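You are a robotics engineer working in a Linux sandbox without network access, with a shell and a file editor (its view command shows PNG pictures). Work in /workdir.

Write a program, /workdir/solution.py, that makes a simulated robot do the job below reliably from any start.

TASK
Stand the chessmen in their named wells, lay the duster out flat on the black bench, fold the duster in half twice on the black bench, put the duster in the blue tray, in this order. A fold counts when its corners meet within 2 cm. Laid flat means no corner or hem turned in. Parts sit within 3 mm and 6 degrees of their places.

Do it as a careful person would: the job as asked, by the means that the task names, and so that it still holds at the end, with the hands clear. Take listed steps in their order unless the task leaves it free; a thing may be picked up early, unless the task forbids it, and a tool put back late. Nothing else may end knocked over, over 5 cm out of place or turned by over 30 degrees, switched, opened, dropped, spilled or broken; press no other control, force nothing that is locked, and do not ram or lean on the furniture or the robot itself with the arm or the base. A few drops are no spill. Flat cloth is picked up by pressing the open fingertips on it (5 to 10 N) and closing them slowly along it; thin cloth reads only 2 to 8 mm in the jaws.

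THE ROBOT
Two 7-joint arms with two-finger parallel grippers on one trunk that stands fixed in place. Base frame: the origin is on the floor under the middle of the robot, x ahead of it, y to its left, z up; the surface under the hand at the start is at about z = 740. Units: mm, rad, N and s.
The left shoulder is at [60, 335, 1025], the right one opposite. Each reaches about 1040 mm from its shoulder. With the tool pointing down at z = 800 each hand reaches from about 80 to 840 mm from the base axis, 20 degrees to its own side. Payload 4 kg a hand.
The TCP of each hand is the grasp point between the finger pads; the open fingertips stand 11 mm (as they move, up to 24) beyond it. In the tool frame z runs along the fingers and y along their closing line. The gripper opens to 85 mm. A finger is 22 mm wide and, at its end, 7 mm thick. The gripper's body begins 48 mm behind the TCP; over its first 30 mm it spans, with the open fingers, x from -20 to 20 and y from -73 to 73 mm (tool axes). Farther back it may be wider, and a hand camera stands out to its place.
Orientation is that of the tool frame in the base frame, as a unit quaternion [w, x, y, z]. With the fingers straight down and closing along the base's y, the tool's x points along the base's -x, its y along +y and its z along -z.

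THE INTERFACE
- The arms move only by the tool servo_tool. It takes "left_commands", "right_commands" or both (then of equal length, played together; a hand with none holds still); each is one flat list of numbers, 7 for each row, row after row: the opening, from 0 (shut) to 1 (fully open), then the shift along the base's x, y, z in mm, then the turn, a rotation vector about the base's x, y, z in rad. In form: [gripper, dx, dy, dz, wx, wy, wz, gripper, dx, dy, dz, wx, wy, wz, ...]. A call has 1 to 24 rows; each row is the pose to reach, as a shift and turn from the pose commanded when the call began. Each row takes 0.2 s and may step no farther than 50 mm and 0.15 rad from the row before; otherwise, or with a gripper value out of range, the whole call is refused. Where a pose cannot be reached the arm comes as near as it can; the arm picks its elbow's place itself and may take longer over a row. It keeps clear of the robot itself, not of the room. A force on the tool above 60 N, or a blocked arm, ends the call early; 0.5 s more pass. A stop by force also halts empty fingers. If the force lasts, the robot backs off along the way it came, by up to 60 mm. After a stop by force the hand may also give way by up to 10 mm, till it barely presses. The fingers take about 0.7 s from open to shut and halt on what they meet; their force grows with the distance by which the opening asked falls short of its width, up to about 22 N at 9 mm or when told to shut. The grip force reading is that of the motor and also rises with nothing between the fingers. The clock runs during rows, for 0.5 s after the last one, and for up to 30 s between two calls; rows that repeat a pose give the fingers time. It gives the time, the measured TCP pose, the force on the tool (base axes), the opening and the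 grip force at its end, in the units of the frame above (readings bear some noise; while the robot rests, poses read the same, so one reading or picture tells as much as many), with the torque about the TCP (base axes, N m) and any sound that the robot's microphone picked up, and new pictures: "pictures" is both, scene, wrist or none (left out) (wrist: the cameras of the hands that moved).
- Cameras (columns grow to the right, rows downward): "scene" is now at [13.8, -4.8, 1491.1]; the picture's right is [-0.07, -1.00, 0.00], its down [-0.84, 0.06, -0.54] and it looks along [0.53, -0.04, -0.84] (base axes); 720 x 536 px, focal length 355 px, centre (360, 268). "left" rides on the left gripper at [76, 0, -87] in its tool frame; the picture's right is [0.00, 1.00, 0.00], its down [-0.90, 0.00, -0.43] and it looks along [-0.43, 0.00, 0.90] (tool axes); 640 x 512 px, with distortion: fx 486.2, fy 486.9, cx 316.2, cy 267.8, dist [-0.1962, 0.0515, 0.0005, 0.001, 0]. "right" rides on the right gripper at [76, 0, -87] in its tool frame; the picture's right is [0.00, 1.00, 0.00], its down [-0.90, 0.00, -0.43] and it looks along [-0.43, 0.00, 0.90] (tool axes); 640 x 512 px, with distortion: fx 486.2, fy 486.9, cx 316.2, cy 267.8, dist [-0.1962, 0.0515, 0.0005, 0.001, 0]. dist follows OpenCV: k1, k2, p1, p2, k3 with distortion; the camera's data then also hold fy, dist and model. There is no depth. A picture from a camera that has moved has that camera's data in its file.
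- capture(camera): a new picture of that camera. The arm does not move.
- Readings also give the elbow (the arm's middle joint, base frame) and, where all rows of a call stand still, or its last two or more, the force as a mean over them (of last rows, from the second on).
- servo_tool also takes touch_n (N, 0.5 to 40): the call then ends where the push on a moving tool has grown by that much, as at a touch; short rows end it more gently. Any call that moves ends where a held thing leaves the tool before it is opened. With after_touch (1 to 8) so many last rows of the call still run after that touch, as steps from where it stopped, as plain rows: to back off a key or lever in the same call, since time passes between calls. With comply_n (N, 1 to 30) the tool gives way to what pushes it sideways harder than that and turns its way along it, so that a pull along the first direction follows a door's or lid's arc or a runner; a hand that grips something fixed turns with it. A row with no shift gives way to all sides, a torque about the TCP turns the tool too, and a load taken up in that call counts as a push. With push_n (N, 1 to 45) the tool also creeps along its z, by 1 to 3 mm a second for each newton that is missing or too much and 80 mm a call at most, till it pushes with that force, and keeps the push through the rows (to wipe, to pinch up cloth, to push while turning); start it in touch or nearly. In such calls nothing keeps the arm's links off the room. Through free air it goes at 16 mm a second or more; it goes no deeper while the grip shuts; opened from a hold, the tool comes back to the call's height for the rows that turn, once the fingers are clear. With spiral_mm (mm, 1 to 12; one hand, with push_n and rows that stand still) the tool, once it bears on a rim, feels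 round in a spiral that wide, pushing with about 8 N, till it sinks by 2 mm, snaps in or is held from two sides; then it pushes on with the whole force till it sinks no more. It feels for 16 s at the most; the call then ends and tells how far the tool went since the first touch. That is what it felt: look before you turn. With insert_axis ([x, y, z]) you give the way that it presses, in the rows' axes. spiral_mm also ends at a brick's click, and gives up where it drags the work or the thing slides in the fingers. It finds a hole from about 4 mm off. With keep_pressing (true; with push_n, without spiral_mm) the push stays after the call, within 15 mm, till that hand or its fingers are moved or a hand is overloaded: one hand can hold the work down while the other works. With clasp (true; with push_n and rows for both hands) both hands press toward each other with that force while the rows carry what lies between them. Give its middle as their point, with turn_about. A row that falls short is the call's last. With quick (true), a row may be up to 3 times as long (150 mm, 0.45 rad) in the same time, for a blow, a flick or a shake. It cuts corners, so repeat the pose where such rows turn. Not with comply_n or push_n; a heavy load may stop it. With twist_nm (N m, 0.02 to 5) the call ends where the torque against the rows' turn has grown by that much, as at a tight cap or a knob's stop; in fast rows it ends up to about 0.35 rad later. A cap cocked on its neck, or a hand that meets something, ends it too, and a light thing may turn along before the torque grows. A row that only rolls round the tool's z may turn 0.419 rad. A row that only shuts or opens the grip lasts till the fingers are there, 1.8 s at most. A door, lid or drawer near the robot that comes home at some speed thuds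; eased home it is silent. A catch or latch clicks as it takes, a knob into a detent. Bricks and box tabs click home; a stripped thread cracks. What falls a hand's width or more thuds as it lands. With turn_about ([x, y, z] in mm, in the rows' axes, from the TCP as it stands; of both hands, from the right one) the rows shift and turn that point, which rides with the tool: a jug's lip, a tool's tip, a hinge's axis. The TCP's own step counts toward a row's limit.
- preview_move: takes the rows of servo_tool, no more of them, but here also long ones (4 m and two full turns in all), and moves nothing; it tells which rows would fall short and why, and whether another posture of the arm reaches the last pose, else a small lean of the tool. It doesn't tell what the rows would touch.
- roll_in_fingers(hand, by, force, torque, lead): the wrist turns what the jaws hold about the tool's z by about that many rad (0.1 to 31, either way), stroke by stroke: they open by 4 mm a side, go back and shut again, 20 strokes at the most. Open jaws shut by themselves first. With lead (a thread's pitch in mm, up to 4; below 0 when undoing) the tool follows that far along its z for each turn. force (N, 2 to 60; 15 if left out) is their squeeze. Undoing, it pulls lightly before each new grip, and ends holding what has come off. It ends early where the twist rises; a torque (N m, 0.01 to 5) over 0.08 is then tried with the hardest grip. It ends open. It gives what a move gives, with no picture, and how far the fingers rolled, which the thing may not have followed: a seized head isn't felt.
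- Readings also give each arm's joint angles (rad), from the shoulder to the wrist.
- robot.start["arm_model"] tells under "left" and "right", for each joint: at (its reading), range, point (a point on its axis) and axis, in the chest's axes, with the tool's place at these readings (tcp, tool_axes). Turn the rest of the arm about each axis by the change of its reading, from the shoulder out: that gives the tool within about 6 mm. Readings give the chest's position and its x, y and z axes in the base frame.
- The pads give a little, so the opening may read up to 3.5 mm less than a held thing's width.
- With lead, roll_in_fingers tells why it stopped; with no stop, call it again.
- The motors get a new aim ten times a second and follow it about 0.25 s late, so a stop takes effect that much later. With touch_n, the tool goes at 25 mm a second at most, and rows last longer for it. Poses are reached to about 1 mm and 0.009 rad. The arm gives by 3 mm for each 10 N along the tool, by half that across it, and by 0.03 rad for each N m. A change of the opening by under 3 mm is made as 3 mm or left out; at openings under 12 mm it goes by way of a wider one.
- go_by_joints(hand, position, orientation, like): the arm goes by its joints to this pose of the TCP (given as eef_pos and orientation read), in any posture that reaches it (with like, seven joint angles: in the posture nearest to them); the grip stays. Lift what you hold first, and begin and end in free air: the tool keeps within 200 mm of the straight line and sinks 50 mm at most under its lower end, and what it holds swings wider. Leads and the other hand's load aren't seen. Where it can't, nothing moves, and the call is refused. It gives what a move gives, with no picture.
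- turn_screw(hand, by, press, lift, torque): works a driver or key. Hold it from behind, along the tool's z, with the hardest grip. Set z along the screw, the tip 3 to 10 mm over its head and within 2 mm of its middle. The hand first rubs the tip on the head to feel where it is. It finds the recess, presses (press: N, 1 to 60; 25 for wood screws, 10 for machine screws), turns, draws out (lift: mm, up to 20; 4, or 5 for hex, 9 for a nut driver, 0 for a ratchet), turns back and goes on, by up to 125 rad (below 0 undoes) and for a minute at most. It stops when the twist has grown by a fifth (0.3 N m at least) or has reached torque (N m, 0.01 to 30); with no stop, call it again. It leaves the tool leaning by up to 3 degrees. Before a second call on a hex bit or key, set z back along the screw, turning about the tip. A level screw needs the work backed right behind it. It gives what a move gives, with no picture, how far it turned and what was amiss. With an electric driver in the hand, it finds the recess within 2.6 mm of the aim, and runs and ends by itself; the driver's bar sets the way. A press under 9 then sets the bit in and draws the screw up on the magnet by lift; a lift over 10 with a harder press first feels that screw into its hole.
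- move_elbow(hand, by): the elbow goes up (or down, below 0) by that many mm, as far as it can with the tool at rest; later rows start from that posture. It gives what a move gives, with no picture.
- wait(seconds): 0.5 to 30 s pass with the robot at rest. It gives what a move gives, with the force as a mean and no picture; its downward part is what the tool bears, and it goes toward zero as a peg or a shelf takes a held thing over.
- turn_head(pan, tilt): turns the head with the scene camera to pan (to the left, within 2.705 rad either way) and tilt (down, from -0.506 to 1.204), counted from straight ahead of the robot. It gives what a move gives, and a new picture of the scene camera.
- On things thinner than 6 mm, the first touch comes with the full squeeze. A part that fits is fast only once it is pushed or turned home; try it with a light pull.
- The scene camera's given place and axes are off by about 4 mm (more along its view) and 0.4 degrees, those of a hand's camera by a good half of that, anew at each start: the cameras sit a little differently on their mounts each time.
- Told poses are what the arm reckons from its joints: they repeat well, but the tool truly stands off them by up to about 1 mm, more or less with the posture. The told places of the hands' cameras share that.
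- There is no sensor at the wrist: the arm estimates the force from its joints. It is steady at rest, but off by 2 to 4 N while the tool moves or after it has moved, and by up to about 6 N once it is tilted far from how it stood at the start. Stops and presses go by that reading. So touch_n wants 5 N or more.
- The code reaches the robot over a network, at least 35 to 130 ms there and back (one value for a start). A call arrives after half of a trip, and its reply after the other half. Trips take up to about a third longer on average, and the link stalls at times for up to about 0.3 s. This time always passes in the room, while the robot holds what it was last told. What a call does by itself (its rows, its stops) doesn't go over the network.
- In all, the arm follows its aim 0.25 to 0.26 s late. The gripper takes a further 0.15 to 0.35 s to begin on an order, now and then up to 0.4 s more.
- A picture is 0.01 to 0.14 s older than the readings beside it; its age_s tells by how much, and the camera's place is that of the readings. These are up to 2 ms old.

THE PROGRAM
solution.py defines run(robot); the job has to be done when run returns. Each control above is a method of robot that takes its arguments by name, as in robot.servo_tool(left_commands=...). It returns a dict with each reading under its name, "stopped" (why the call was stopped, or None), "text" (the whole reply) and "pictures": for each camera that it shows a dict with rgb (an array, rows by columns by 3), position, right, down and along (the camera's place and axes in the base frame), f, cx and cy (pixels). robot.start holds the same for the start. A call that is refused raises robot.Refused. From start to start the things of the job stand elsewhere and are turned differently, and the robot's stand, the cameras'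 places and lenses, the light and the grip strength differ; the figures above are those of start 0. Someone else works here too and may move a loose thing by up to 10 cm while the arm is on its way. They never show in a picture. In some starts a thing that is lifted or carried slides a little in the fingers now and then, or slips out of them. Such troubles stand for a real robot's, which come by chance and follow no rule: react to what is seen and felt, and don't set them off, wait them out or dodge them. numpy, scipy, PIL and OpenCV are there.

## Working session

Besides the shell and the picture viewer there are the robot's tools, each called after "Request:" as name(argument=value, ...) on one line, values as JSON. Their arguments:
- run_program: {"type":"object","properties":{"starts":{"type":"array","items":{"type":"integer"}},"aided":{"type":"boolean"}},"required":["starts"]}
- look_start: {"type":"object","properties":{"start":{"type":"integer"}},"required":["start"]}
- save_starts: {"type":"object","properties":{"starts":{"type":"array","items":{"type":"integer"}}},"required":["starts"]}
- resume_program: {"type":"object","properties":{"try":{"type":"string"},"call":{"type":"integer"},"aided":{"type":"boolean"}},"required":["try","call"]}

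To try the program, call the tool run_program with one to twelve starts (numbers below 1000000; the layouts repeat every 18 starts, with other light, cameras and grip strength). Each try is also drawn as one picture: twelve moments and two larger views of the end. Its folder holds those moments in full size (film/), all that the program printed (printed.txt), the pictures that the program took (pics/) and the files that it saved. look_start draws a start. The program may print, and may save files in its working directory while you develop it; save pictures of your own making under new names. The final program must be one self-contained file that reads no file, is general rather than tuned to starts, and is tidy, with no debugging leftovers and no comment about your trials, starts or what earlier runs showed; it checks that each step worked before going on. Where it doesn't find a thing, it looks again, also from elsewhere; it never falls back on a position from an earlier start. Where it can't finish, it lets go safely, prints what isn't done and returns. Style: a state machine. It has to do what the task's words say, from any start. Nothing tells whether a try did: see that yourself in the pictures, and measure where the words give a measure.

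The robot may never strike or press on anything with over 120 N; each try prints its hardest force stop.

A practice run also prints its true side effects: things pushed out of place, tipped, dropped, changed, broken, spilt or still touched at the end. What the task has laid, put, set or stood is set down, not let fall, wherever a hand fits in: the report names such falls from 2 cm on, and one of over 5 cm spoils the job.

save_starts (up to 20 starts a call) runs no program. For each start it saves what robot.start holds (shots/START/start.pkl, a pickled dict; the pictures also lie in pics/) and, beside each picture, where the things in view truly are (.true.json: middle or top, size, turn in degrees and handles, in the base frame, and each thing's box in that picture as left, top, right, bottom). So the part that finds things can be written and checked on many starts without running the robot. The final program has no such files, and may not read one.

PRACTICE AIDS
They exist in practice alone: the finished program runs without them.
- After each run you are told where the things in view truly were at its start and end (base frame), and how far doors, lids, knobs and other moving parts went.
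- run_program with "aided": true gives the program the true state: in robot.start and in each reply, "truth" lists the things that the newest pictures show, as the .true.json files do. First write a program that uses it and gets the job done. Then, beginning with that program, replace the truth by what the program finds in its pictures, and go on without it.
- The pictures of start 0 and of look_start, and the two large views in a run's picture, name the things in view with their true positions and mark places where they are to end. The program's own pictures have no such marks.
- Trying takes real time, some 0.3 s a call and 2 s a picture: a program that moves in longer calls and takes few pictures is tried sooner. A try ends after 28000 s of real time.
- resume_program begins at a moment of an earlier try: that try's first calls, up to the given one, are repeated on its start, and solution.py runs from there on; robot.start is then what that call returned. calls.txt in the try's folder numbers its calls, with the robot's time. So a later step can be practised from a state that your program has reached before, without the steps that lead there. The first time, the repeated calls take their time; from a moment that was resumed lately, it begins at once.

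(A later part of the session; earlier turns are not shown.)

Request:
resume_program(try="035_start4", call=306, aided=true)

```text
start 4: the program ran to its end; ended at 672 s after 43 calls; force stops 0; side effects: none; picture: runs/037_start4/film.png
truly, at the start (base frame, mm): cream show stand middle [535.0, 202.0, 752.0], turned -177.0 degrees; red bishop middle [250.0, 284.0, 771.0], turned 117.0 degrees; red queen middle [307.0, 286.0, 779.0], turned 48.0 degrees; red king middle [329.0, 574.0, 786.0], turned 127.0 degrees; red bishop middle [506.0, 364.0, 771.0], turned -146.0 degrees; red rook middle [487.0, 435.0, 766.0], turned -99.0 degrees; red knight middle [276.0, 189.0, 769.0], turned 129.0 degrees; red knight middle [354.0, 371.0, 769.0], turned 151.0 degrees; red rook middle [406.0, 438.0, 766.0], turned -169.0 degrees; duster middle [468.0, 36.0, 764.0], its own corners [[527.0, 19.0, 741.0], [520.0, -66.0, 741.0], [404.0, 53.0, 775.0], [442.0, 134.0, 773.0]], 20% lying open; black bench top [610.0, 30.0, 740.0], turned -90.0 degrees; tray top [440.0, -330.0, 744.0], turned -90.0 degrees; blue tray middle [440.0, -330.0, 751.0], turned -90.0 degrees
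truly, at the end (base frame, mm): cream show stand middle [537.0, 208.0, 752.0], turned -174.0 degrees; red bishop middle [250.0, 284.0, 771.0], turned 117.0 degrees; red queen middle [307.0, 286.0, 779.0], turned 48.0 degrees; red king middle [329.0, 574.0, 786.0], turned 127.0 degrees; red bishop middle [506.0, 364.0, 771.0], turned -146.0 degrees; red rook middle [487.0, 435.0, 766.0], turned -99.0 degrees; red knight middle [276.0, 189.0, 769.0], turned 129.0 degrees; red knight middle [354.0, 371.0, 769.0], turned 151.0 degrees; red rook middle [406.0, 438.0, 766.0], turned -169.0 degrees; duster middle [461.0, -21.0, 749.0], its own corners [[374.0, -64.0, 748.0], [403.0, -43.0, 741.0], [413.0, -52.0, 740.0], [373.0, -63.0, 748.0]], 25% lying open; black bench top [610.0, 30.0, 740.0], turned -90.0 degrees; tray top [431.0, -342.0, 744.0], turned -91.0 degrees; leaflet middle [833.0, 266.0, 873.0], turned -104.0 degrees
([2, 4, 290, 291, 292, 293], 0.51, 747.0)
4.1 0.0
gaps ([1, 13, 36, 37, 42, 42], 0.25, 766.0)
```

```bash
cd /workdir && wc -l src/*.py dev/*.py && ls runs | tail -5
```

```text
    76 src/a_head.py
   194 src/b_arm.py
    63 src/c_view.py
    99 src/d_colour.py
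   171 src/e_chess.py
   200 src/f_stand.py
   115 src/g_hand.py
   191 src/h_duster.py
   382 src/k_chessjob.py
   540 src/m_clothjob.py
    84 dev/cl.py
     3 dev/crops.py
    68 dev/dbg.py
    11 dev/e.py
     4 dev/e_chess.py
    22 dev/e_flat.py
    54 dev/e_fold.py
    26 dev/layouts.py
  2099 dev/lib.py
    14 dev/mont.py
    18 dev/scans.py
    20 dev/seq.py
    17 dev/t.py
    12 dev/t2.py
    15 dev/t3.py
     9 dev/t_flat.py
    19 dev/t_flat2.py
    23 dev/t_pieces.py
    16 dev/t_pinch.py
    24 dev/t_plan.py
    17 dev/t_plan2.py
    19 dev/t_stand.py
     4 dev/tips.py
    10 dev/wr.py
    26 dev/x14.py
    45 dev/x4.py
    17 dev/x7.py
    33 dev/xf.py
    68 dev/xlib.py
  4828 total
035_start4
035_start6
035_start9
036_start4
037_start4
```

```bash
cd /workdir && cat dev/x4.py dev/e.py dev/build.sh
```

```text
class Both(Cloth,Chess): pass
def setup4(robot):
    job=Both(robot); b=job.body; L,R=b.arms
    b.mount_errors={'left':np.array([-.51,.9,-2.23,*np.radians([0,-.08,-.09])]),'right':np.array([1.3,.8,.6,*np.radians([-.05,.03,-.05])])}
    job.tray=Tray(438.8,-328.8,0); job.stand=Stand(537,208,np.radians(186)); job.front=222; job.lane=Plate(468,-47,0); job.lane.front=-246; job.lane.back=217
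    return job,b,L,R
PICS=[]
def pic(job,cam,txt=''):
    b=job.body; v=b.look(cam)
    if cam=='scene':
        c=v.project([480,-100,790]).astype(int); im=cv2.resize(cv2.copyMakeBorder(v.rgb,200,200,200,200,0)[c[1]+200-80:c[1]+200+80,c[0]+200-130:c[0]+200+110],(450,300),interpolation=cv2.INTER_CUBIC)
    else:
        a=getattr(job,cam); im=cv2.resize(v.rgb[75:525,28:703],(450,300),interpolation=cv2.INTER_AREA); txt+=f' {cam[0]} o{a.opening:.1f}'
    cv2.putText(im,txt,(3,14),0,.5,(255,0,0),1); PICS.append(im)
def pics(job,txt):
    for c in ('left','right','scene'): pic(job,c,txt)
def gaps(b):
    t=true_duster(b)
    if not t: return None
    C=np.array(t['own_corners']); d=np.linalg.norm(C[:,None]-C,axis=2)[np.triu_indices(4,1)]
    return np.sort(d).round().astype(int).tolist(),t['lies_open'],t['top_z']
def finish(job,centre=None):
    s=job.scan(job.lane.centre if centre is None else centre); print('gaps',gaps(job.body)); im=cv2.imread(f'scan{_N[0]-1:02d}.png')[...,::-1]
    PICS.extend(cv2.copyMakeBorder(p[70:370],0,0,5,5,0) for p in (im[:440],im[440:])); sheet(PICS,4,'shots.png'); return s
def close(job,holds,force=PRESS,last=20,way=None):
    b=job.body; rows={}; n=int(max(h.opening for h in holds)/9)
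    for h in holds:
        w=np.zeros(2) if way is None else way(h)
        rows[h.arm]=[[o/85,*w*(1-o/h.opening),0,0,0,0] for o in [*np.linspace(h.opening,last,n)[1:],0,0]]; h.arm.grip=0
    b.servo(rows,**(dict(push_n=force) if force else {}))
def down(job,holds,force=PRESS):
    for h in holds: h.arm.grip=h.opening
    job.glide({h.arm:[h.pose(35)] for h in holds}); job.glide({h.arm:[h.pose(6)] for h in holds},10)
    if force: job.press(holds,force)
def lay(job,holds,length,goal,travel,lean=.3,opening=24,**k):
    for h in holds: h.place=h.arm.position[:2]+23*h.arm.frame[:2,2]
    cost,carry,rising,laying,leaving=job.plan_hanging(holds,length,goal+(length-SIDE/4)*travel,travel,lean,**k)
    job.glide(carry.ways(rising),25); pics(job,'hang'); job.glide(carry.ways(laying),20); pics(job,'laid')
    for a in carry.arms: a.grip=opening
    job.body.servo({a:[[opening/85,0,0,0,0,0,0]]*2 for a in carry.arms}); job.glide(carry.ways(leaving),14); job.glide(carry.ways([(leaving[-1][0],170,1,UPRIGHT)]),40)
class Leaning(Hold):
    lean=0.
    def pose(self,rise=0.):
        frame=tool_frame(self.yaw,self.lean)
        return at_height(self.place,BENCH_Z+11*abs(self.lean)+rise)-fingertip_reach(self.opening)*frame[:,2],frame
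def run(robot):
    job,b,L,R=setup4(robot); Y=np.array([0,1.]); HEM=-125
    h=Hold(R,(468,HEM+14),Y,60); h.yaw=np.pi/2
    job.hover([h]); R.move(h.pose(50)); pic(job,'right','before'); down(job,[h],5)
    b.servo({R:[[60/85,0,d,0,0,0,0] for d in (4,8,12,16,20)]},push_n=5); pic(job,'right','dragged')
    R.shift(20*UP,step=7); R.move(h.pose(50)); pic(job,'right','after'); pic(job,'scene','after'); print(gaps(b))
    hl=Hold(L,(468,22-8),-Y,50); hl.yaw=-np.pi/2; hr=Leaning(R,(468,HEM+12),Y,50); hr.yaw=np.pi/2; hr.lean=.2
    job.hover([hl,hr]); down(job,[hl,hr]); pic(job,'right','press'); close(job,[hl,hr],last=14)
    b.servo({a:[[0,0,0,r,0,0,0] for r in (6,14,22,30)] for a in (L,R)}); pics(job,'pinched')
    print(L.opening,R.opening)
    lay(job,[hl,hr],121,np.array([480,-47.]),heading(0)); finish(job)
#!/bin/bash
# build.sh [experiment.py ...] : concatenates the sources into solution.py
cd /workdir
cat src/*.py dev/dbg.py > dev/lib.py
if [ -n "$1" ]; then cat dev/lib.py "$@" > solution.py; else cat src/*.py > solution.py; fi
python3 -m py_compile solution.py
```

View /workdir/runs/037_start4/shots.png

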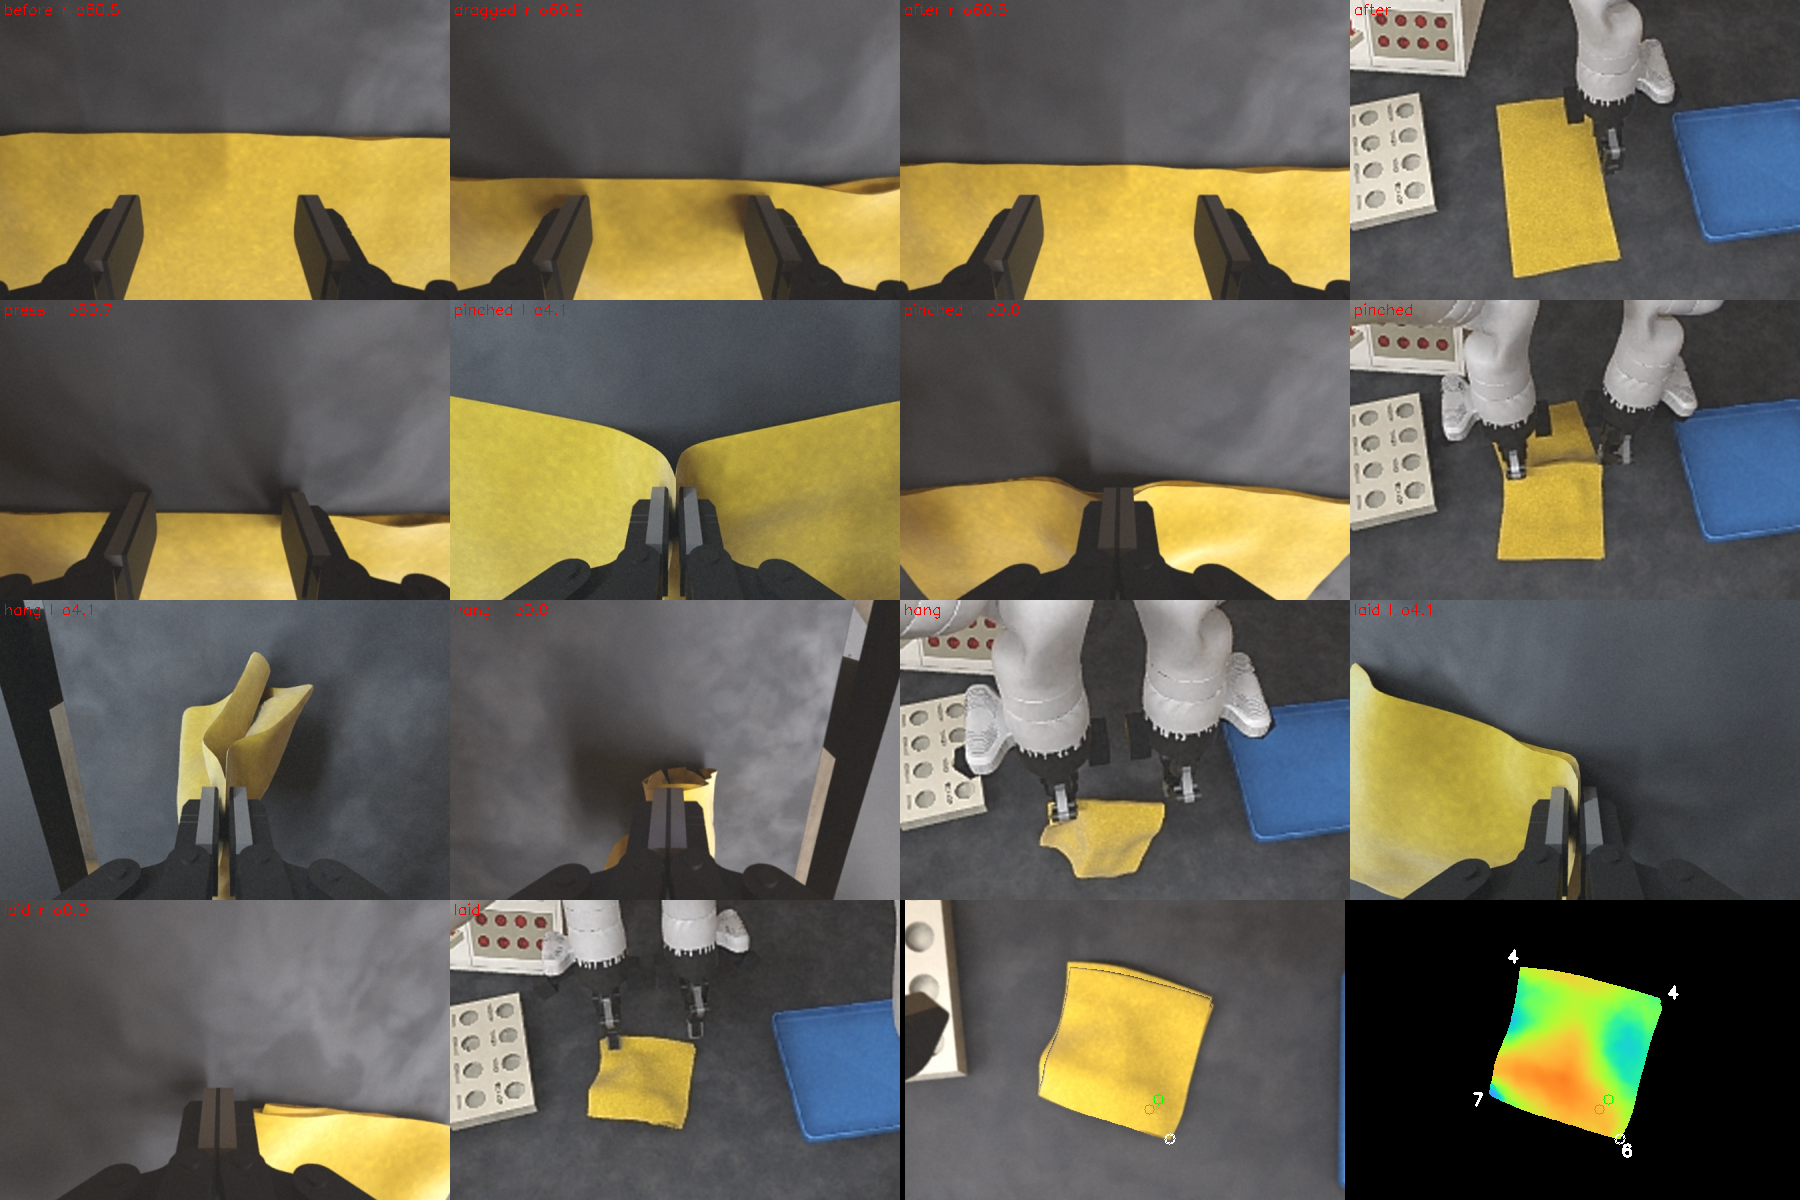

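```bash
cd /workdir && cat src/a_head.py src/b_arm.py src/c_view.py
```

```text
"""Stand the chessmen in their wells, then lay out, fold and put away the duster.

Units are mm, rad and N, in the robot's base frame. The job is a state machine (class Job);
every state looks before it acts and checks its own result.
"""
import itertools

import cv2
import numpy as np
from scipy import ndimage
from scipy.optimize import least_squares, linear_sum_assignment
from scipy.spatial.transform import Rotation

UP = np.array([0.0, 0.0, 1.0])
BENCH_Z = 740.0


class Setback(Exception):
    """A step did not work; the state machine looks again and retries."""


# ---------------------------------------------------------------- geometry

def unit(v):
    v = np.asarray(v, float)
    return v / max(np.linalg.norm(v), 1e-9)


def wrap(angle, period=2 * np.pi):
    return (angle + period / 2) % period - period / 2


def heading(angle):
    return np.array([np.cos(angle), np.sin(angle)])


def bearing(v):
    return float(np.arctan2(v[1], v[0]))


def left_of(v):
    return np.array([-v[1], v[0]])


def at_height(xy, z):
    """Points in the plane, lifted to height z."""
    xy = np.asarray(xy, float)[..., :2]
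    return np.concatenate([xy, np.broadcast_to(z, xy.shape[:-1])[..., None]], -1)


def turn(rotvec):
    return Rotation.from_rotvec(rotvec).as_matrix()


def turn_z(angle):
    return turn([0.0, 0.0, angle])


def rotvec_of(matrix):
    return Rotation.from_matrix(matrix).as_rotvec()


TOOL_DOWN = np.diag([-1.0, 1.0, -1.0])


def tool_frame(yaw, lean=0.0):
    """Fingers down, the camera looking toward `yaw`; `lean` swings the fingers that way too."""
    return turn_z(yaw) @ TOOL_DOWN @ turn([0.0, -lean, 0.0])


def swing_and_yaw(frame):
    """Splits a tool frame into a swing away from straight down and a yaw."""
    axis = np.cross(-UP, frame[:, 2])
    swing = unit(axis) * np.arctan2(np.linalg.norm(axis), -frame[2, 2])
    return swing, bearing(-(turn(-swing) @ frame)[:, 0])


# ---------------------------------------------------------------- arms

FULL_OPENING = 85.0
UPPER_ARM, FOREARM, WRIST_TO_TCP = 421.0, 314.4, 309.5
ROWS_PER_CALL = 20


def fingertip_reach(opening):
    """How far the fingertips stand beyond the TCP at this opening."""
    return np.interp(opening, [0, 20, 43, 65, 85], [24.0, 23.6, 21.6, 17.5, 11.0])


class Arm:
    """One arm: its readings, what it can reach, and straight paths for it."""

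    def __init__(self, body, name):
        self.body, self.name = body, name
        self.side = 1 if name == 'left' else -1
        self.shoulder = np.array([60.0, 335.0 * self.side, 1025.0])
        self.grip = min(self.opening, FULL_OPENING)

    def reading(self, key):
        return np.array(self.body.readings[f'{self.name}_{key}'], float)

    @property
    def position(self):
        return self.reading('eef_pos')

    @property
    def frame(self):
        return Rotation.from_quat(np.roll(self.reading('orientation'), -1)).as_matrix()

    @property
    def opening(self):
        return float(self.reading('opening'))

    @property
    def roll(self):
        return np.pi - self.side * self.reading('joint angles')[6]

    def posture(self, position, frame):
        """With the elbow up: shoulder-to-wrist span, wrist bend, wrist roll (0..2 pi), and the
        upper arm's bearing and rise."""
        reach = np.asarray(position, float) - WRIST_TO_TCP * frame[:, 2] - self.shoulder
        span = np.linalg.norm(reach)
        cos_rise = (UPPER_ARM ** 2 + span ** 2 - FOREARM ** 2) / (2 * UPPER_ARM * span)
        rise = np.arccos(np.clip(cos_rise, -1, 1)) + np.arcsin(reach[2] / span)
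        elbow = UPPER_ARM * np.append(np.cos(rise) * unit(reach[:2]), np.sin(rise))
        forearm = unit(reach - elbow)
        hinge = unit(np.cross(forearm, frame[:, 2]))
        bend = np.arccos(np.clip(forearm @ frame[:, 2], -1, 1))
        roll = np.arctan2(-hinge @ frame[:, 0], hinge @ frame[:, 1]) % (2 * np.pi)
        return span, bend, roll, bearing(reach), rise

    def can_reach(self, position, frame):
        span, bend, roll, _, _ = self.posture(position, frame)
        return 256 < span < 718 and 0.25 < bend < 1.95 and abs(roll - np.pi) < 2.85

    def strain(self, position, frame):
        """Zero for an easy pose, one at the limit of a joint; an upright upper arm adds a little."""
        span, bend, roll, _, rise = self.posture(position, frame)
        return max(0, (span - 640) / 75, (330 - span) / 70, (bend - 1.6) / 0.35, (0.6 - bend) / 0.35,
                   (abs(roll - np.pi) - 1.9) / 0.8, min((rise - 1.25) / 0.35, 0.7))

    def links(self, position, frame):
        """Points along the arm and the hand, and at the camera, with the elbow up."""
        _, _, _, toward, rise = self.posture(position, frame)
        elbow = self.shoulder + UPPER_ARM * np.append(np.cos(rise) * heading(toward), np.sin(rise))
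        wrist, steps = position - WRIST_TO_TCP * frame[:, 2], np.linspace(0, 1, 9)[:, None]
        bumps = position + np.array([(50, 0, -105), (45, 0, -160), (0, 25, -70), (0, -25, -70)]) @ frame.T
        return np.concatenate([elbow + 0.5 * steps[::2] * (self.shoulder - elbow), elbow + steps * (wrist - elbow),
                               wrist + 0.7 * steps * (position - wrist), bumps])

    def straighten(self):
        """Brings the elbow back up if the arm has wound itself into an odd posture."""
        joints = self.reading('joint angles')
        span, bend, roll, toward, rise = self.posture(self.position, self.frame)
        if max(abs(joints[0] + self.side * toward), abs(joints[2]), abs(joints[4])) > 1.3:
            elbow = np.arccos(np.clip((span ** 2 - UPPER_ARM ** 2 - FOREARM ** 2) / (2 * UPPER_ARM * FOREARM), -1, 1))
            like = [-self.side * toward, np.pi / 2 - rise, 0, elbow, 0, bend, self.side * (np.pi - roll)]
            flog('straighten',self.name,joints,np.array(like)) #DBG
            self.body.call('go_by_joints', hand=self.name, position=self.position.tolist(),
                           orientation=self.reading('orientation').tolist(), like=[float(q) for q in like])

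    def path(self, waypoints, step=45.0, start=None):
        """Rows (grip, position, frame) through waypoints (position, frame), either may be None.

        The wrist turns the way round that keeps its last joint in range.
        """
        position, frame, roll = self.position if start is None else start, self.frame, self.roll
        swing, yaw = swing_and_yaw(frame)
        toward = bearing(position - WRIST_TO_TCP * frame[:, 2] - self.reading('elbow'))
        rows = []
        for goal, goal_frame in waypoints:
            goal = position if goal is None else np.asarray(goal, float)
            keep_frame = goal_frame is None
            goal_frame = frame if keep_frame else goal_frame
            goal_swing, goal_yaw = swing_and_yaw(goal_frame)
            _, _, goal_roll, goal_toward, _ = self.posture(goal, goal_frame)
            expected = 0.0 if keep_frame else goal_roll - roll + wrap(goal_toward - toward)
            yaw_change = expected + wrap(goal_yaw - yaw - expected)
            swing_change = np.linalg.norm(goal_swing - swing)
            count = int(np.ceil(max(np.linalg.norm(goal - position) / step,
                                    (abs(yaw_change) + swing_change) / 0.14, 1)))
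            for t in np.arange(1, count + 1) / count:
                between = turn(swing + t * (goal_swing - swing)) @ tool_frame(yaw + t * yaw_change)
                rows.append((self.grip, position + t * (goal - position), between))
            roll += yaw_change - wrap(goal_toward - toward)
            position, frame, swing, yaw, toward = goal, goal_frame, goal_swing, goal_yaw, goal_toward
        return rows

    def move(self, *waypoints, step=45.0, grip=None):
        if grip is not None:
            self.grip = grip
        self.body.play({self: self.path(waypoints, step)})

    def shift(self, by, step=45.0, **options):
        """A straight move relative to the commanded pose. Tells whether it was stopped."""
        count = int(np.clip(np.ceil(np.linalg.norm(by) / step), 1, 24))
        rows = [[self.grip / FULL_OPENING, *np.multiply(by, (k + 1) / count), 0, 0, 0]
                for k in range(count)]
        return self.body.servo({self: rows}, **options)

    def set_grip(self, opening, rows=1, **options):
        steps = np.linspace(self.grip, opening, rows + 1)[1:]
        self.grip = opening
        self.body.servo({self: [[g / FULL_OPENING, 0, 0, 0, 0, 0, 0] for g in steps]}, **options)


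class Body:
    """The robot: both arms, the head and the cameras."""

    def __init__(self, robot):
        self.robot = robot
        self.readings = dict(robot.start)
        self.left, self.right = Arm(self, 'left'), Arm(self, 'right')
        self.arms = (self.left, self.right)
        self.mount_errors = {}

    def call(self, control, **arguments):
        try:
            reply = getattr(self.robot, control)(**arguments)
        except self.robot.Refused as refusal:
            raise Setback(f'{control} was refused: {refusal}') from refusal
        self.readings.update(reply)
        trace(self,control,arguments) #DBG
        return reply

    def servo(self, rows_by_arm, **options):
        commands = {f'{arm.name}_commands': [float(v) for row in rows for v in row]
                    for arm, rows in rows_by_arm.items()}
        return bool(self.call('servo_tool', **commands, **options)['stopped'])

    def play(self, paths, tolerance=8.0):
        """Plays the arms' paths together, and raises a Setback if one does not get there."""
        count = max(len(path) for path in paths.values())
        bases = {arm: (arm.position, arm.frame) for arm in paths}
        for first in range(0, count, ROWS_PER_CALL):
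            rows = {arm: [] for arm in paths}
            for arm, path in paths.items():
                origin, origin_frame = bases[arm]
                for k in range(first, min(first + ROWS_PER_CALL, count)):
                    grip, position, frame = path[min(k, len(path) - 1)]
                    rows[arm].append([grip / FULL_OPENING, *(position - origin),
                                      *rotvec_of(frame @ origin_frame.T)])
                arm.grip, bases[arm] = grip, (position, frame)
            stopped = self.servo(rows)
            for arm, (position, frame) in bases.items():
                if (np.linalg.norm(arm.position - position) > tolerance
                        or np.linalg.norm(rotvec_of(frame @ arm.frame.T)) > 0.08):
                    why = self.readings['stopped'] if stopped else 'out of reach'
                    flog('short',arm.name,arm.position,position,rotvec_of(frame @ arm.frame.T)*57,arm.reading('joint angles'),self.readings['stopped']) #DBG
                    raise Setback(f'the {arm.name} hand did not arrive: {why}')

    def gap_between(self, poses):
        """How near the middle lines of the two arms come, given a pose for each."""
        left, right = (arm.links(*poses[arm]) for arm in self.arms)
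        return np.linalg.norm(left[:, None] - right, axis=2).min()

    def move_both(self, left_waypoints, right_waypoints, step=45.0):
        self.play({self.left: self.left.path(left_waypoints, step),
                   self.right: self.right.path(right_waypoints, step)})

    def look(self, camera):
        picture = self.call('capture', camera=camera)['pictures'][camera]
        return View(picture, self.mount_errors.get(camera))

    def aim_head(self, point):
        """Turns the head toward a point and returns its view."""
        pan = bearing(point)
        tilt = min(np.arctan2(1490.0 - point[2], np.hypot(point[0], point[1])), 1.2)
        return View(self.call('turn_head', pan=pan, tilt=float(tilt))['pictures']['scene'])


# ---------------------------------------------------------------- pictures

class View:
    """A picture without lens distortion, and its pinhole camera."""

    def __init__(self, picture, mount_error=None):
        self.rgb = np.ascontiguousarray(picture['rgb'])
        self.valid = np.ones(self.rgb.shape[:2], bool)
        self.f = float(picture['f'])
        self.centre = np.array([picture['cx'], picture['cy']], float)
        if 'dist' in picture:
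            self._undistort(picture)
        axes = np.array([picture[k] for k in ('right', 'down', 'along')], float).T
        self.told = np.array(picture['position'], float), Rotation.from_matrix(axes).as_matrix()
        self.correct(np.zeros(6) if mount_error is None else mount_error)

    def _undistort(self, picture, border=45):
        height, width = self.valid.shape
        lens = np.array([[self.f, 0, self.centre[0]],
                         [0, picture.get('fy', self.f), self.centre[1]], [0, 0, 1]])
        self.centre = self.centre + border
        pinhole = np.array([[self.f, 0, self.centre[0]], [0, self.f, self.centre[1]], [0, 0, 1]])
        u, v = cv2.initUndistortRectifyMap(lens, np.array(picture['dist'], float), None, pinhole,
                                           (width + 2 * border, height + 2 * border), cv2.CV_32FC1)
        self.rgb = cv2.remap(self.rgb, u, v, cv2.INTER_LINEAR, borderMode=cv2.BORDER_REPLICATE)
        self.valid = (u > 1) & (u < width - 2) & (v > 1) & (v < height - 2)

    def correct(self, mount_error):
        """Applies the camera's mounting error: a shift and a turn in its own axes."""
        position, axes = self.told
        self.position = position + axes @ mount_error[:3]
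        self.axes = axes @ turn(mount_error[3:])

    def project(self, points):
        local = (np.asarray(points, float) - self.position) @ self.axes
        return self.centre + self.f * local[..., :2] / np.maximum(local[..., 2:], 1.0)

    def rays(self, pixels):
        return at_height((np.asarray(pixels, float) - self.centre) / self.f, 1.0) @ self.axes.T

    def on_plane(self, pixels, z):
        rays = self.rays(pixels)
        return self.position + rays * (z - self.position[2]) / np.minimum(rays[..., 2:], -1e-3)

    def sample(self, image, points):
        """The image's values where these points appear; zero outside the picture."""
        pixels = self.project(points).astype(np.float32)
        return pick(image, pixels)

    def sees(self, points):
        return self.sample(self.valid, points) > 0.99


def pick(image, pixels):
    """Bilinear samples of an image at an array of pixel positions."""
    image = np.asarray(image, np.float32)
    flat = np.asarray(pixels, np.float32).reshape(-1, 2)
    width = 1024
    padded = np.resize(flat, (-(-max(len(flat), 1) // width), width, 2))
    values = cv2.remap(image, padded, None, cv2.INTER_LINEAR).reshape(-1, *image.shape[2:])
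    return values[:len(flat)].reshape(np.shape(pixels)[:-1] + image.shape[2:])
```

```bash
cd /workdir && sed -n 1,290p src/m_clothjob.py
```

```text
# ---------------------------------------------------------------- handling the duster

PRESS = 7.0
SCAN_HEIGHT, SCAN_RADIUS = 440.0, 95.0
CAMERA_TILT = 0.445
UPRIGHT = np.zeros(3)


class Hold:
    """Where and how a hand pinches the duster."""

    def __init__(self, arm, place, body, opening, pleat=None):
        self.arm, self.place, self.opening = arm, np.array(place, float), opening
        self.body = body          # the way from the fingers into the cloth
        self.pleat = body if pleat is None else pleat
        self.yaw = bearing(self.pleat)
        self.turn = 0.0           # how far the hand turns before it lets go
        self.step = 0.0           # how much higher the inner finger stands, where the outer one is on the bench

    def pose(self, rise=0.0):
        """The hand over the hold; far out it leans, in the way that keeps both fingertips level."""
        for lean in (0, 0.1, -0.1, 0.2, -0.2, 0.3, -0.3):
            frame = turn(at_height(-left_of(self.body) * self.step / self.opening, 0)) @ tool_frame(self.yaw, lean)
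            position = at_height(self.place, BENCH_Z + 11 * abs(lean) + self.step)
            position -= fingertip_reach(self.opening) * frame[:, 2]
            if np.linalg.norm(position + 110 * UP - WRIST_TO_TCP * frame[:, 2] - self.arm.shoulder) < 712:
                break
        return position + rise * UP, frame

    def giving_way(self, middle):
        """The shift during the pinch that keeps the inner finger as far from `middle` as it was."""
        if self.step:
            return self.body * self.opening / 2
        toward = unit(middle - self.place)
        room = max(np.linalg.norm(middle - self.place) - 62, 0)
        return toward * min(abs(toward @ left_of(self.pleat)) * self.opening / 2, room)


def fingertip_pose(arm, tip, frame):
    """The shut hand's pose with its fingertips at `tip`, leaning from `frame` only as far as reach demands."""
    axis = np.cross(-UP, at_height(unit(tip[:2] - arm.shoulder[:2]), 0))
    for swing in itertools.chain([0], *((a, -a) for a in np.radians(np.arange(2, 62, 2)))):
        leaning = turn(swing * axis) @ frame
        position = tip - fingertip_reach(0) * leaning[:, 2] + 11 * abs(leaning[2, 0]) * UP
        if 280 < np.linalg.norm(position - WRIST_TO_TCP * leaning[:, 2] - arm.shoulder) < 695:
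            break
    return position, leaning


class Carry:
    """One hold, or two (left, right) that are moved like the ends of a bar.

    A station is the bar's middle, the fingertips' height over the bench, the share of the
    bar's swing and of the hands' turns that is done, and the hands' lean.
    """

    def __init__(self, holds, swing=0.0):
        self.holds, self.swing = holds, swing
        self.arms = [hold.arm for hold in holds]
        self.width = np.linalg.norm(holds[0].place - holds[-1].place)

    @property
    def middle(self):
        return (self.holds[0].place + self.holds[-1].place) / 2

    def bar(self, share=1.0):
        return heading(bearing(self.holds[0].place - self.holds[-1].place) + share * self.swing)

    def poses(self, hold, stations):
        end = self.width / 2 * (1 if hold is self.holds[0] else -1)
        return [fingertip_pose(hold.arm, at_height(middle + end * self.bar(share), BENCH_Z + rise),
                               turn(lean) @ tool_frame(hold.yaw + share * hold.turn))
                for middle, rise, share, lean in stations]

    def ways(self, stations):
        return {hold.arm: self.poses(hold, stations) for hold in self.holds}

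    def rising(self, goal, rise):
        """Stations that lift what is held and bring it over a place."""
        return [(self.middle + gone * (goal - self.middle), 30 + climbed * (rise - 30), gone, UPRIGHT)
                for climbed, gone in ((0.5, 0), (0.8, 0.15), (0.95, 0.4), (1, 0.7), (1, 1))]


def find_front_edge(view):
    """The x of the bench's front edge: its lit top begins behind its shaded face."""
    plan = Plan((170, -240), (450, 240), 2.0)
    shade = np.log(np.median(plan.of(view, view.rgb[..., 2]), 1) + 5)
    return plan.points[ndimage.gaussian_filter1d(shade, 1.5, order=1).argmax(), 0, 0] + 8


class Handling(Workplace):
    """Ways to look at the duster, to pinch it, to carry it and to let it go."""

    def __init__(self, robot):
        super().__init__(robot)
        self.front = self.lane = self.shape = None

    def find_tray(self):
        """Measures the tray, and with it the right hand camera's mounting."""
        arm, views = self.right, []
        view = self.body.aim_head((480, -250, BENCH_Z))
        tray, self.front = search_tray(view), find_front_edge(view)
        if tray is None:
            raise Setback('the tray is not to be seen')
        self.body.mount_errors.pop('right', None)
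        self.tray, arm.grip = tray, FULL_OPENING
        for roll, distance in ((0.9, 340), (2.4, 270), (3.9, 340), (5.4, 270)):
            yaws = bearing(tray.centre - arm.shoulder[:2]) + roll + np.array([0, 0.3, -0.3, 0.6, -0.6])
            poses = self.look_poses(arm, tray.place((0, 0)), distance, 0.2, yaws, lean=-0.2)
            if poses:
                self.travel(arm, *poses[0][1:])
                view = self.body.look('right')
                seen = PlateView(Tray, view, fingers_in(view, arm))
                found = seen.fit(search_tray(view) or tray, (14, 7, 4, 2, 1.5), free_height=3)
                flog('tray view',found.pose,found.support,len(seen.which)) #DBG
                if found.support > 0.6:
                    if np.linalg.norm(found.centre - tray.centre) > 20:
                        views = []
                    self.tray = tray = found
                    views.append(seen)
        if len(views) < 3:
            raise Setback('the tray could not be measured')
        self.body.mount_errors['right'], self.tray, gap = calibrate_camera(views, tray)
        flog('tray',self.body.mount_errors['right'][:3],np.degrees(self.body.mount_errors['right'][3:])*10,self.tray.pose,gap,'front',self.front) #DBG

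    def choose_lane(self):
        """Finds a clear place for the flat duster, with a run-up behind it."""
        front = self.front
        square = Plan((-SIDE / 2, -SIDE / 2), (SIDE / 2 + 1, SIDE / 2 + 1), SIDE / 10).points.reshape(-1, 2)
        run_up = Plan((SIDE / 2, -SIDE / 2), (330, SIDE / 2 + 1), SIDE / 10).points.reshape(-1, 2)
        best = (np.inf, None)
        for pose in itertools.product(front + np.arange(176, 275, 14), np.arange(-250, 100, 7),
                                      np.radians([-15, -8, 0, 8])):
            lane = Plate(*pose)
            lying, swept = lane.place(square, BENCH_Z), lane.place(run_up, BENCH_Z)
            gaps = [self.tray.distance(lying).min() * 1.5, self.stand.distance(lying).min(),
                    self.stand.distance(swept).min() + 15, (lying[:, 0].min() - front) * 1.5]
            cost = np.sum(np.exp(-np.array(gaps) / 25)) + (abs(pose[1] + 40) + 4 * abs(pose[0] - 470)) / 2000 + abs(pose[2]) / 3
            if cost < best[0]:
                best = (cost, lane)
        self.lane = lane = best[1]
        lane.front, lane.back = (front - lane.centre[0]) - abs(np.tan(lane.yaw)) * SIDE / 2, 330.0
        if self.leaflet:
            local = lane.local(self.leaflet.points)
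            lane.back = min([lane.back, *local[np.abs(local[:, 1]) < SIDE / 2 + 15, 0] - 20])
        flog('lane',lane.pose,np.degrees(lane.yaw),lane.front,lane.back,best[0]) #DBG

    def spot_duster(self):
        """The duster's rough place, by the head camera."""
        view = self.body.aim_head((480, -80, BENCH_Z))
        found = blobs(yellow_mask(view), 150)
        if not found:
            raise Setback('the duster is not to be seen')
        places = view.on_plane(found[0], BENCH_Z + 10)[:, :2]
        return (places.min(0) + places.max(0)) / 2

    def stand_by(self, arm):
        """The pose where a hand waits, clear of the duster and of the other hand's view."""
        position = np.array([450.0, -70.0 + 450.0 * arm.side, 1000.0])
        return position, tool_frame(bearing(arm.shoulder - position), -0.2)

    def scan(self, centre):
        """Looks down on the duster from four places with a hand camera."""
        options = []
        for arm, yaw in itertools.product(self.body.arms, np.arange(24) * np.pi / 12):
            poses = []
            for corner in range(4):
                aside = at_height(SCAN_RADIUS * heading(yaw + np.pi / 4 + corner * np.pi / 2), 0)
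                frame = turn(np.cross(UP, aside) / SCAN_HEIGHT) @ tool_frame(yaw + 0.12 * (corner - 1.5), -CAMERA_TILT)
                eye = at_height(centre + 38 * heading(yaw), BENCH_Z + SCAN_HEIGHT) + aside
                poses.append((eye - frame @ CAMERA_IN_TOOL, frame))
            cost = max(arm.strain(*pose) for pose in poses) + 0.05 * self.effort(arm, *poses[0])
            cost += 0.15 * abs(np.cos(2 * yaw))
            options.append((cost + 10 * (arm.name not in self.body.mount_errors), arm, poses))
        cost, arm, poses = min(options, key=lambda option: option[0])
        other = self.left if arm is self.right else self.right
        flog('scan by',arm.name,cost) #DBG
        arm.grip = FULL_OPENING
        away = other.path([self.stand_by(other)])
        self.body.play({arm: arm.path([(None, None)] * min(len(away) - 1, 3) + poses[:1]), other: away})
        other.straighten()
        views, hidden = [], []
        for pose in poses:
            if views:
                arm.move(pose)
            views.append(self.body.look(arm.name))
            hidden.append(fingers_in(views[-1], arm))
        arm.straighten()
        self.shape = Shape(views, hidden, centre)
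        dump(self, views, hidden, centre) #DBG
        return self.shape

    def hand_risk(self, arm, poses, obstacles):
        """How hard it is for an arm to pass through these poses; infinite if it cannot."""
        rolls = [arm.posture(*pose)[2] for pose in poses]
        strain = max(arm.strain(*pose) for pose in poses)
        if strain > 1.05 or np.abs(np.diff(rolls)).max() > 2:
            return np.inf
        gap = min(hand_clearance(*pose, 26, obstacles) for pose in poses)
        return np.inf if gap < 6 else 1.5 * strain ** 2 + 3 / gap

    def arrange(self, carry, stations, turns):
        """Gives each hand its best yaw and turn (cost, angle) for the stations; tells the cost."""
        obstacles, choices = self.obstacles(), []
        for hold, options in zip(carry.holds, turns):
            choices.append([])
            for hold.yaw in bearing(hold.pleat) + np.array([0, np.pi]):
                if hold.place[0] < self.front + 32 or hand_clearance(*hold.pose(), hold.opening, obstacles) < 7:
                    continue
                for cost, hold.turn in options:
                    poses = [hold.pose(), hold.pose(110), *carry.poses(hold, stations)]
                    cost += self.hand_risk(hold.arm, poses, obstacles)
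                    if cost < np.inf:
                        choices[-1].append((cost, hold.yaw, hold.turn, poses))
                        break
        best = (np.inf, ())
        for choice in itertools.product(*choices):
            cost = sum(option[0] for option in choice)
            if len(choice) > 1 and cost < best[0]:
                gap = min(self.body.gap_between(dict(zip(carry.arms, pair)))
                          for pair in zip(choice[0][3], choice[1][3]))
                cost += np.inf if gap < 104 else max(150 - gap, 0) / 30
            best = min(best, (cost, choice), key=lambda option: option[0])
        for hold, (_, yaw, angle, _) in zip(carry.holds, best[1]):
            hold.yaw, hold.turn = yaw, angle
        return best[0]

    def glide(self, ways, step=30.0):
        """Moves the hands in step through their waypoints (position, frame)."""
        paths = {arm: [(arm.grip, arm.position, arm.frame)] for arm in ways}
        for goals in zip(*ways.values()):
            legs = [(path, goal - path[-1][1], rotvec_of(frame @ path[-1][2].T))
                    for path, (goal, frame) in zip(paths.values(), goals)]
            count = int(np.ceil(max(max(np.linalg.norm(shift) / step, np.linalg.norm(rotvec) / 0.13, 1)
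                                    for _, shift, rotvec in legs)))
            for path, shift, rotvec in legs:
                grip, position, frame = path[-1]
                path += [(grip, position + t * shift, turn(t * rotvec) @ frame)
                         for t in np.arange(1, count + 1) / count]
        self.body.play({arm: path[1:] for arm, path in paths.items()}, tolerance=12)

    def lift(self, arms, by, step=30.0):
        self.glide({arm: [(arm.position + by * UP, arm.frame)] for arm in arms}, step)

    def press(self, holds, force=PRESS):
        self.body.servo({h.arm: [[h.arm.grip / FULL_OPENING, 0, 0, 0, 0, 0, 0]] * 8 for h in holds},
                        push_n=force)

    def hover(self, holds):
        """Brings the open hands over their holds, the nearer one first."""
        for arm in self.body.arms:
            if all(hold.arm is not arm for hold in holds):
                arm.move(self.stand_by(arm))
        for hold in sorted(holds, key=lambda h: np.linalg.norm(h.arm.position[:2] - h.place)):
            hold.arm.grip = hold.opening
            self.travel(hold.arm, *hold.pose(110))

    def pinch(self, holds, middle):
        """Presses the open fingertips on the cloth and closes them along it.

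        Meanwhile each hand gives way toward `middle`, so that two do not pull at each other.
        """
        for hold in holds:
            hold.arm.grip = hold.opening
        self.glide({h.arm: [h.pose(35)] for h in holds})
        self.glide({h.arm: [h.pose(6)] for h in holds}, 10)
        self.press(holds)
        count, rows = int(max(hold.opening for hold in holds) / 9), {}
        for hold in holds:
            openings, way = [*np.linspace(hold.opening, 14, count)[1:], 0], hold.giving_way(middle)
            rows[hold.arm] = [[o / FULL_OPENING, *way * (1 - o / hold.opening), 0, 0, 0, 0] for o in openings]
            hold.arm.grip = 0.0
        self.body.servo(rows, push_n=PRESS)
        self.body.servo({h.arm: [[0, 0, 0, rise, 0, 0, 0] for rise in (6, 14, 22, 30)] for h in holds})
        for h in holds: flog('  pinched',h.arm.name,h.place,h.opening,h.arm.opening) #DBG

    def take_up(self, holds):
        """Pinches at all the holds, deeper in the cloth where it fails."""
        self.hover(holds)
        missing, middle = holds, np.mean([hold.place for hold in holds], 0)
        for _ in range(3):
            self.pinch(missing, middle)
            missing = [hold for hold in holds if hold.arm.opening < 1.4]
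            if not missing:
                for hold in holds:
                    hold.place = hold.place + hold.giving_way(middle)
                return
            for hold in missing:
```

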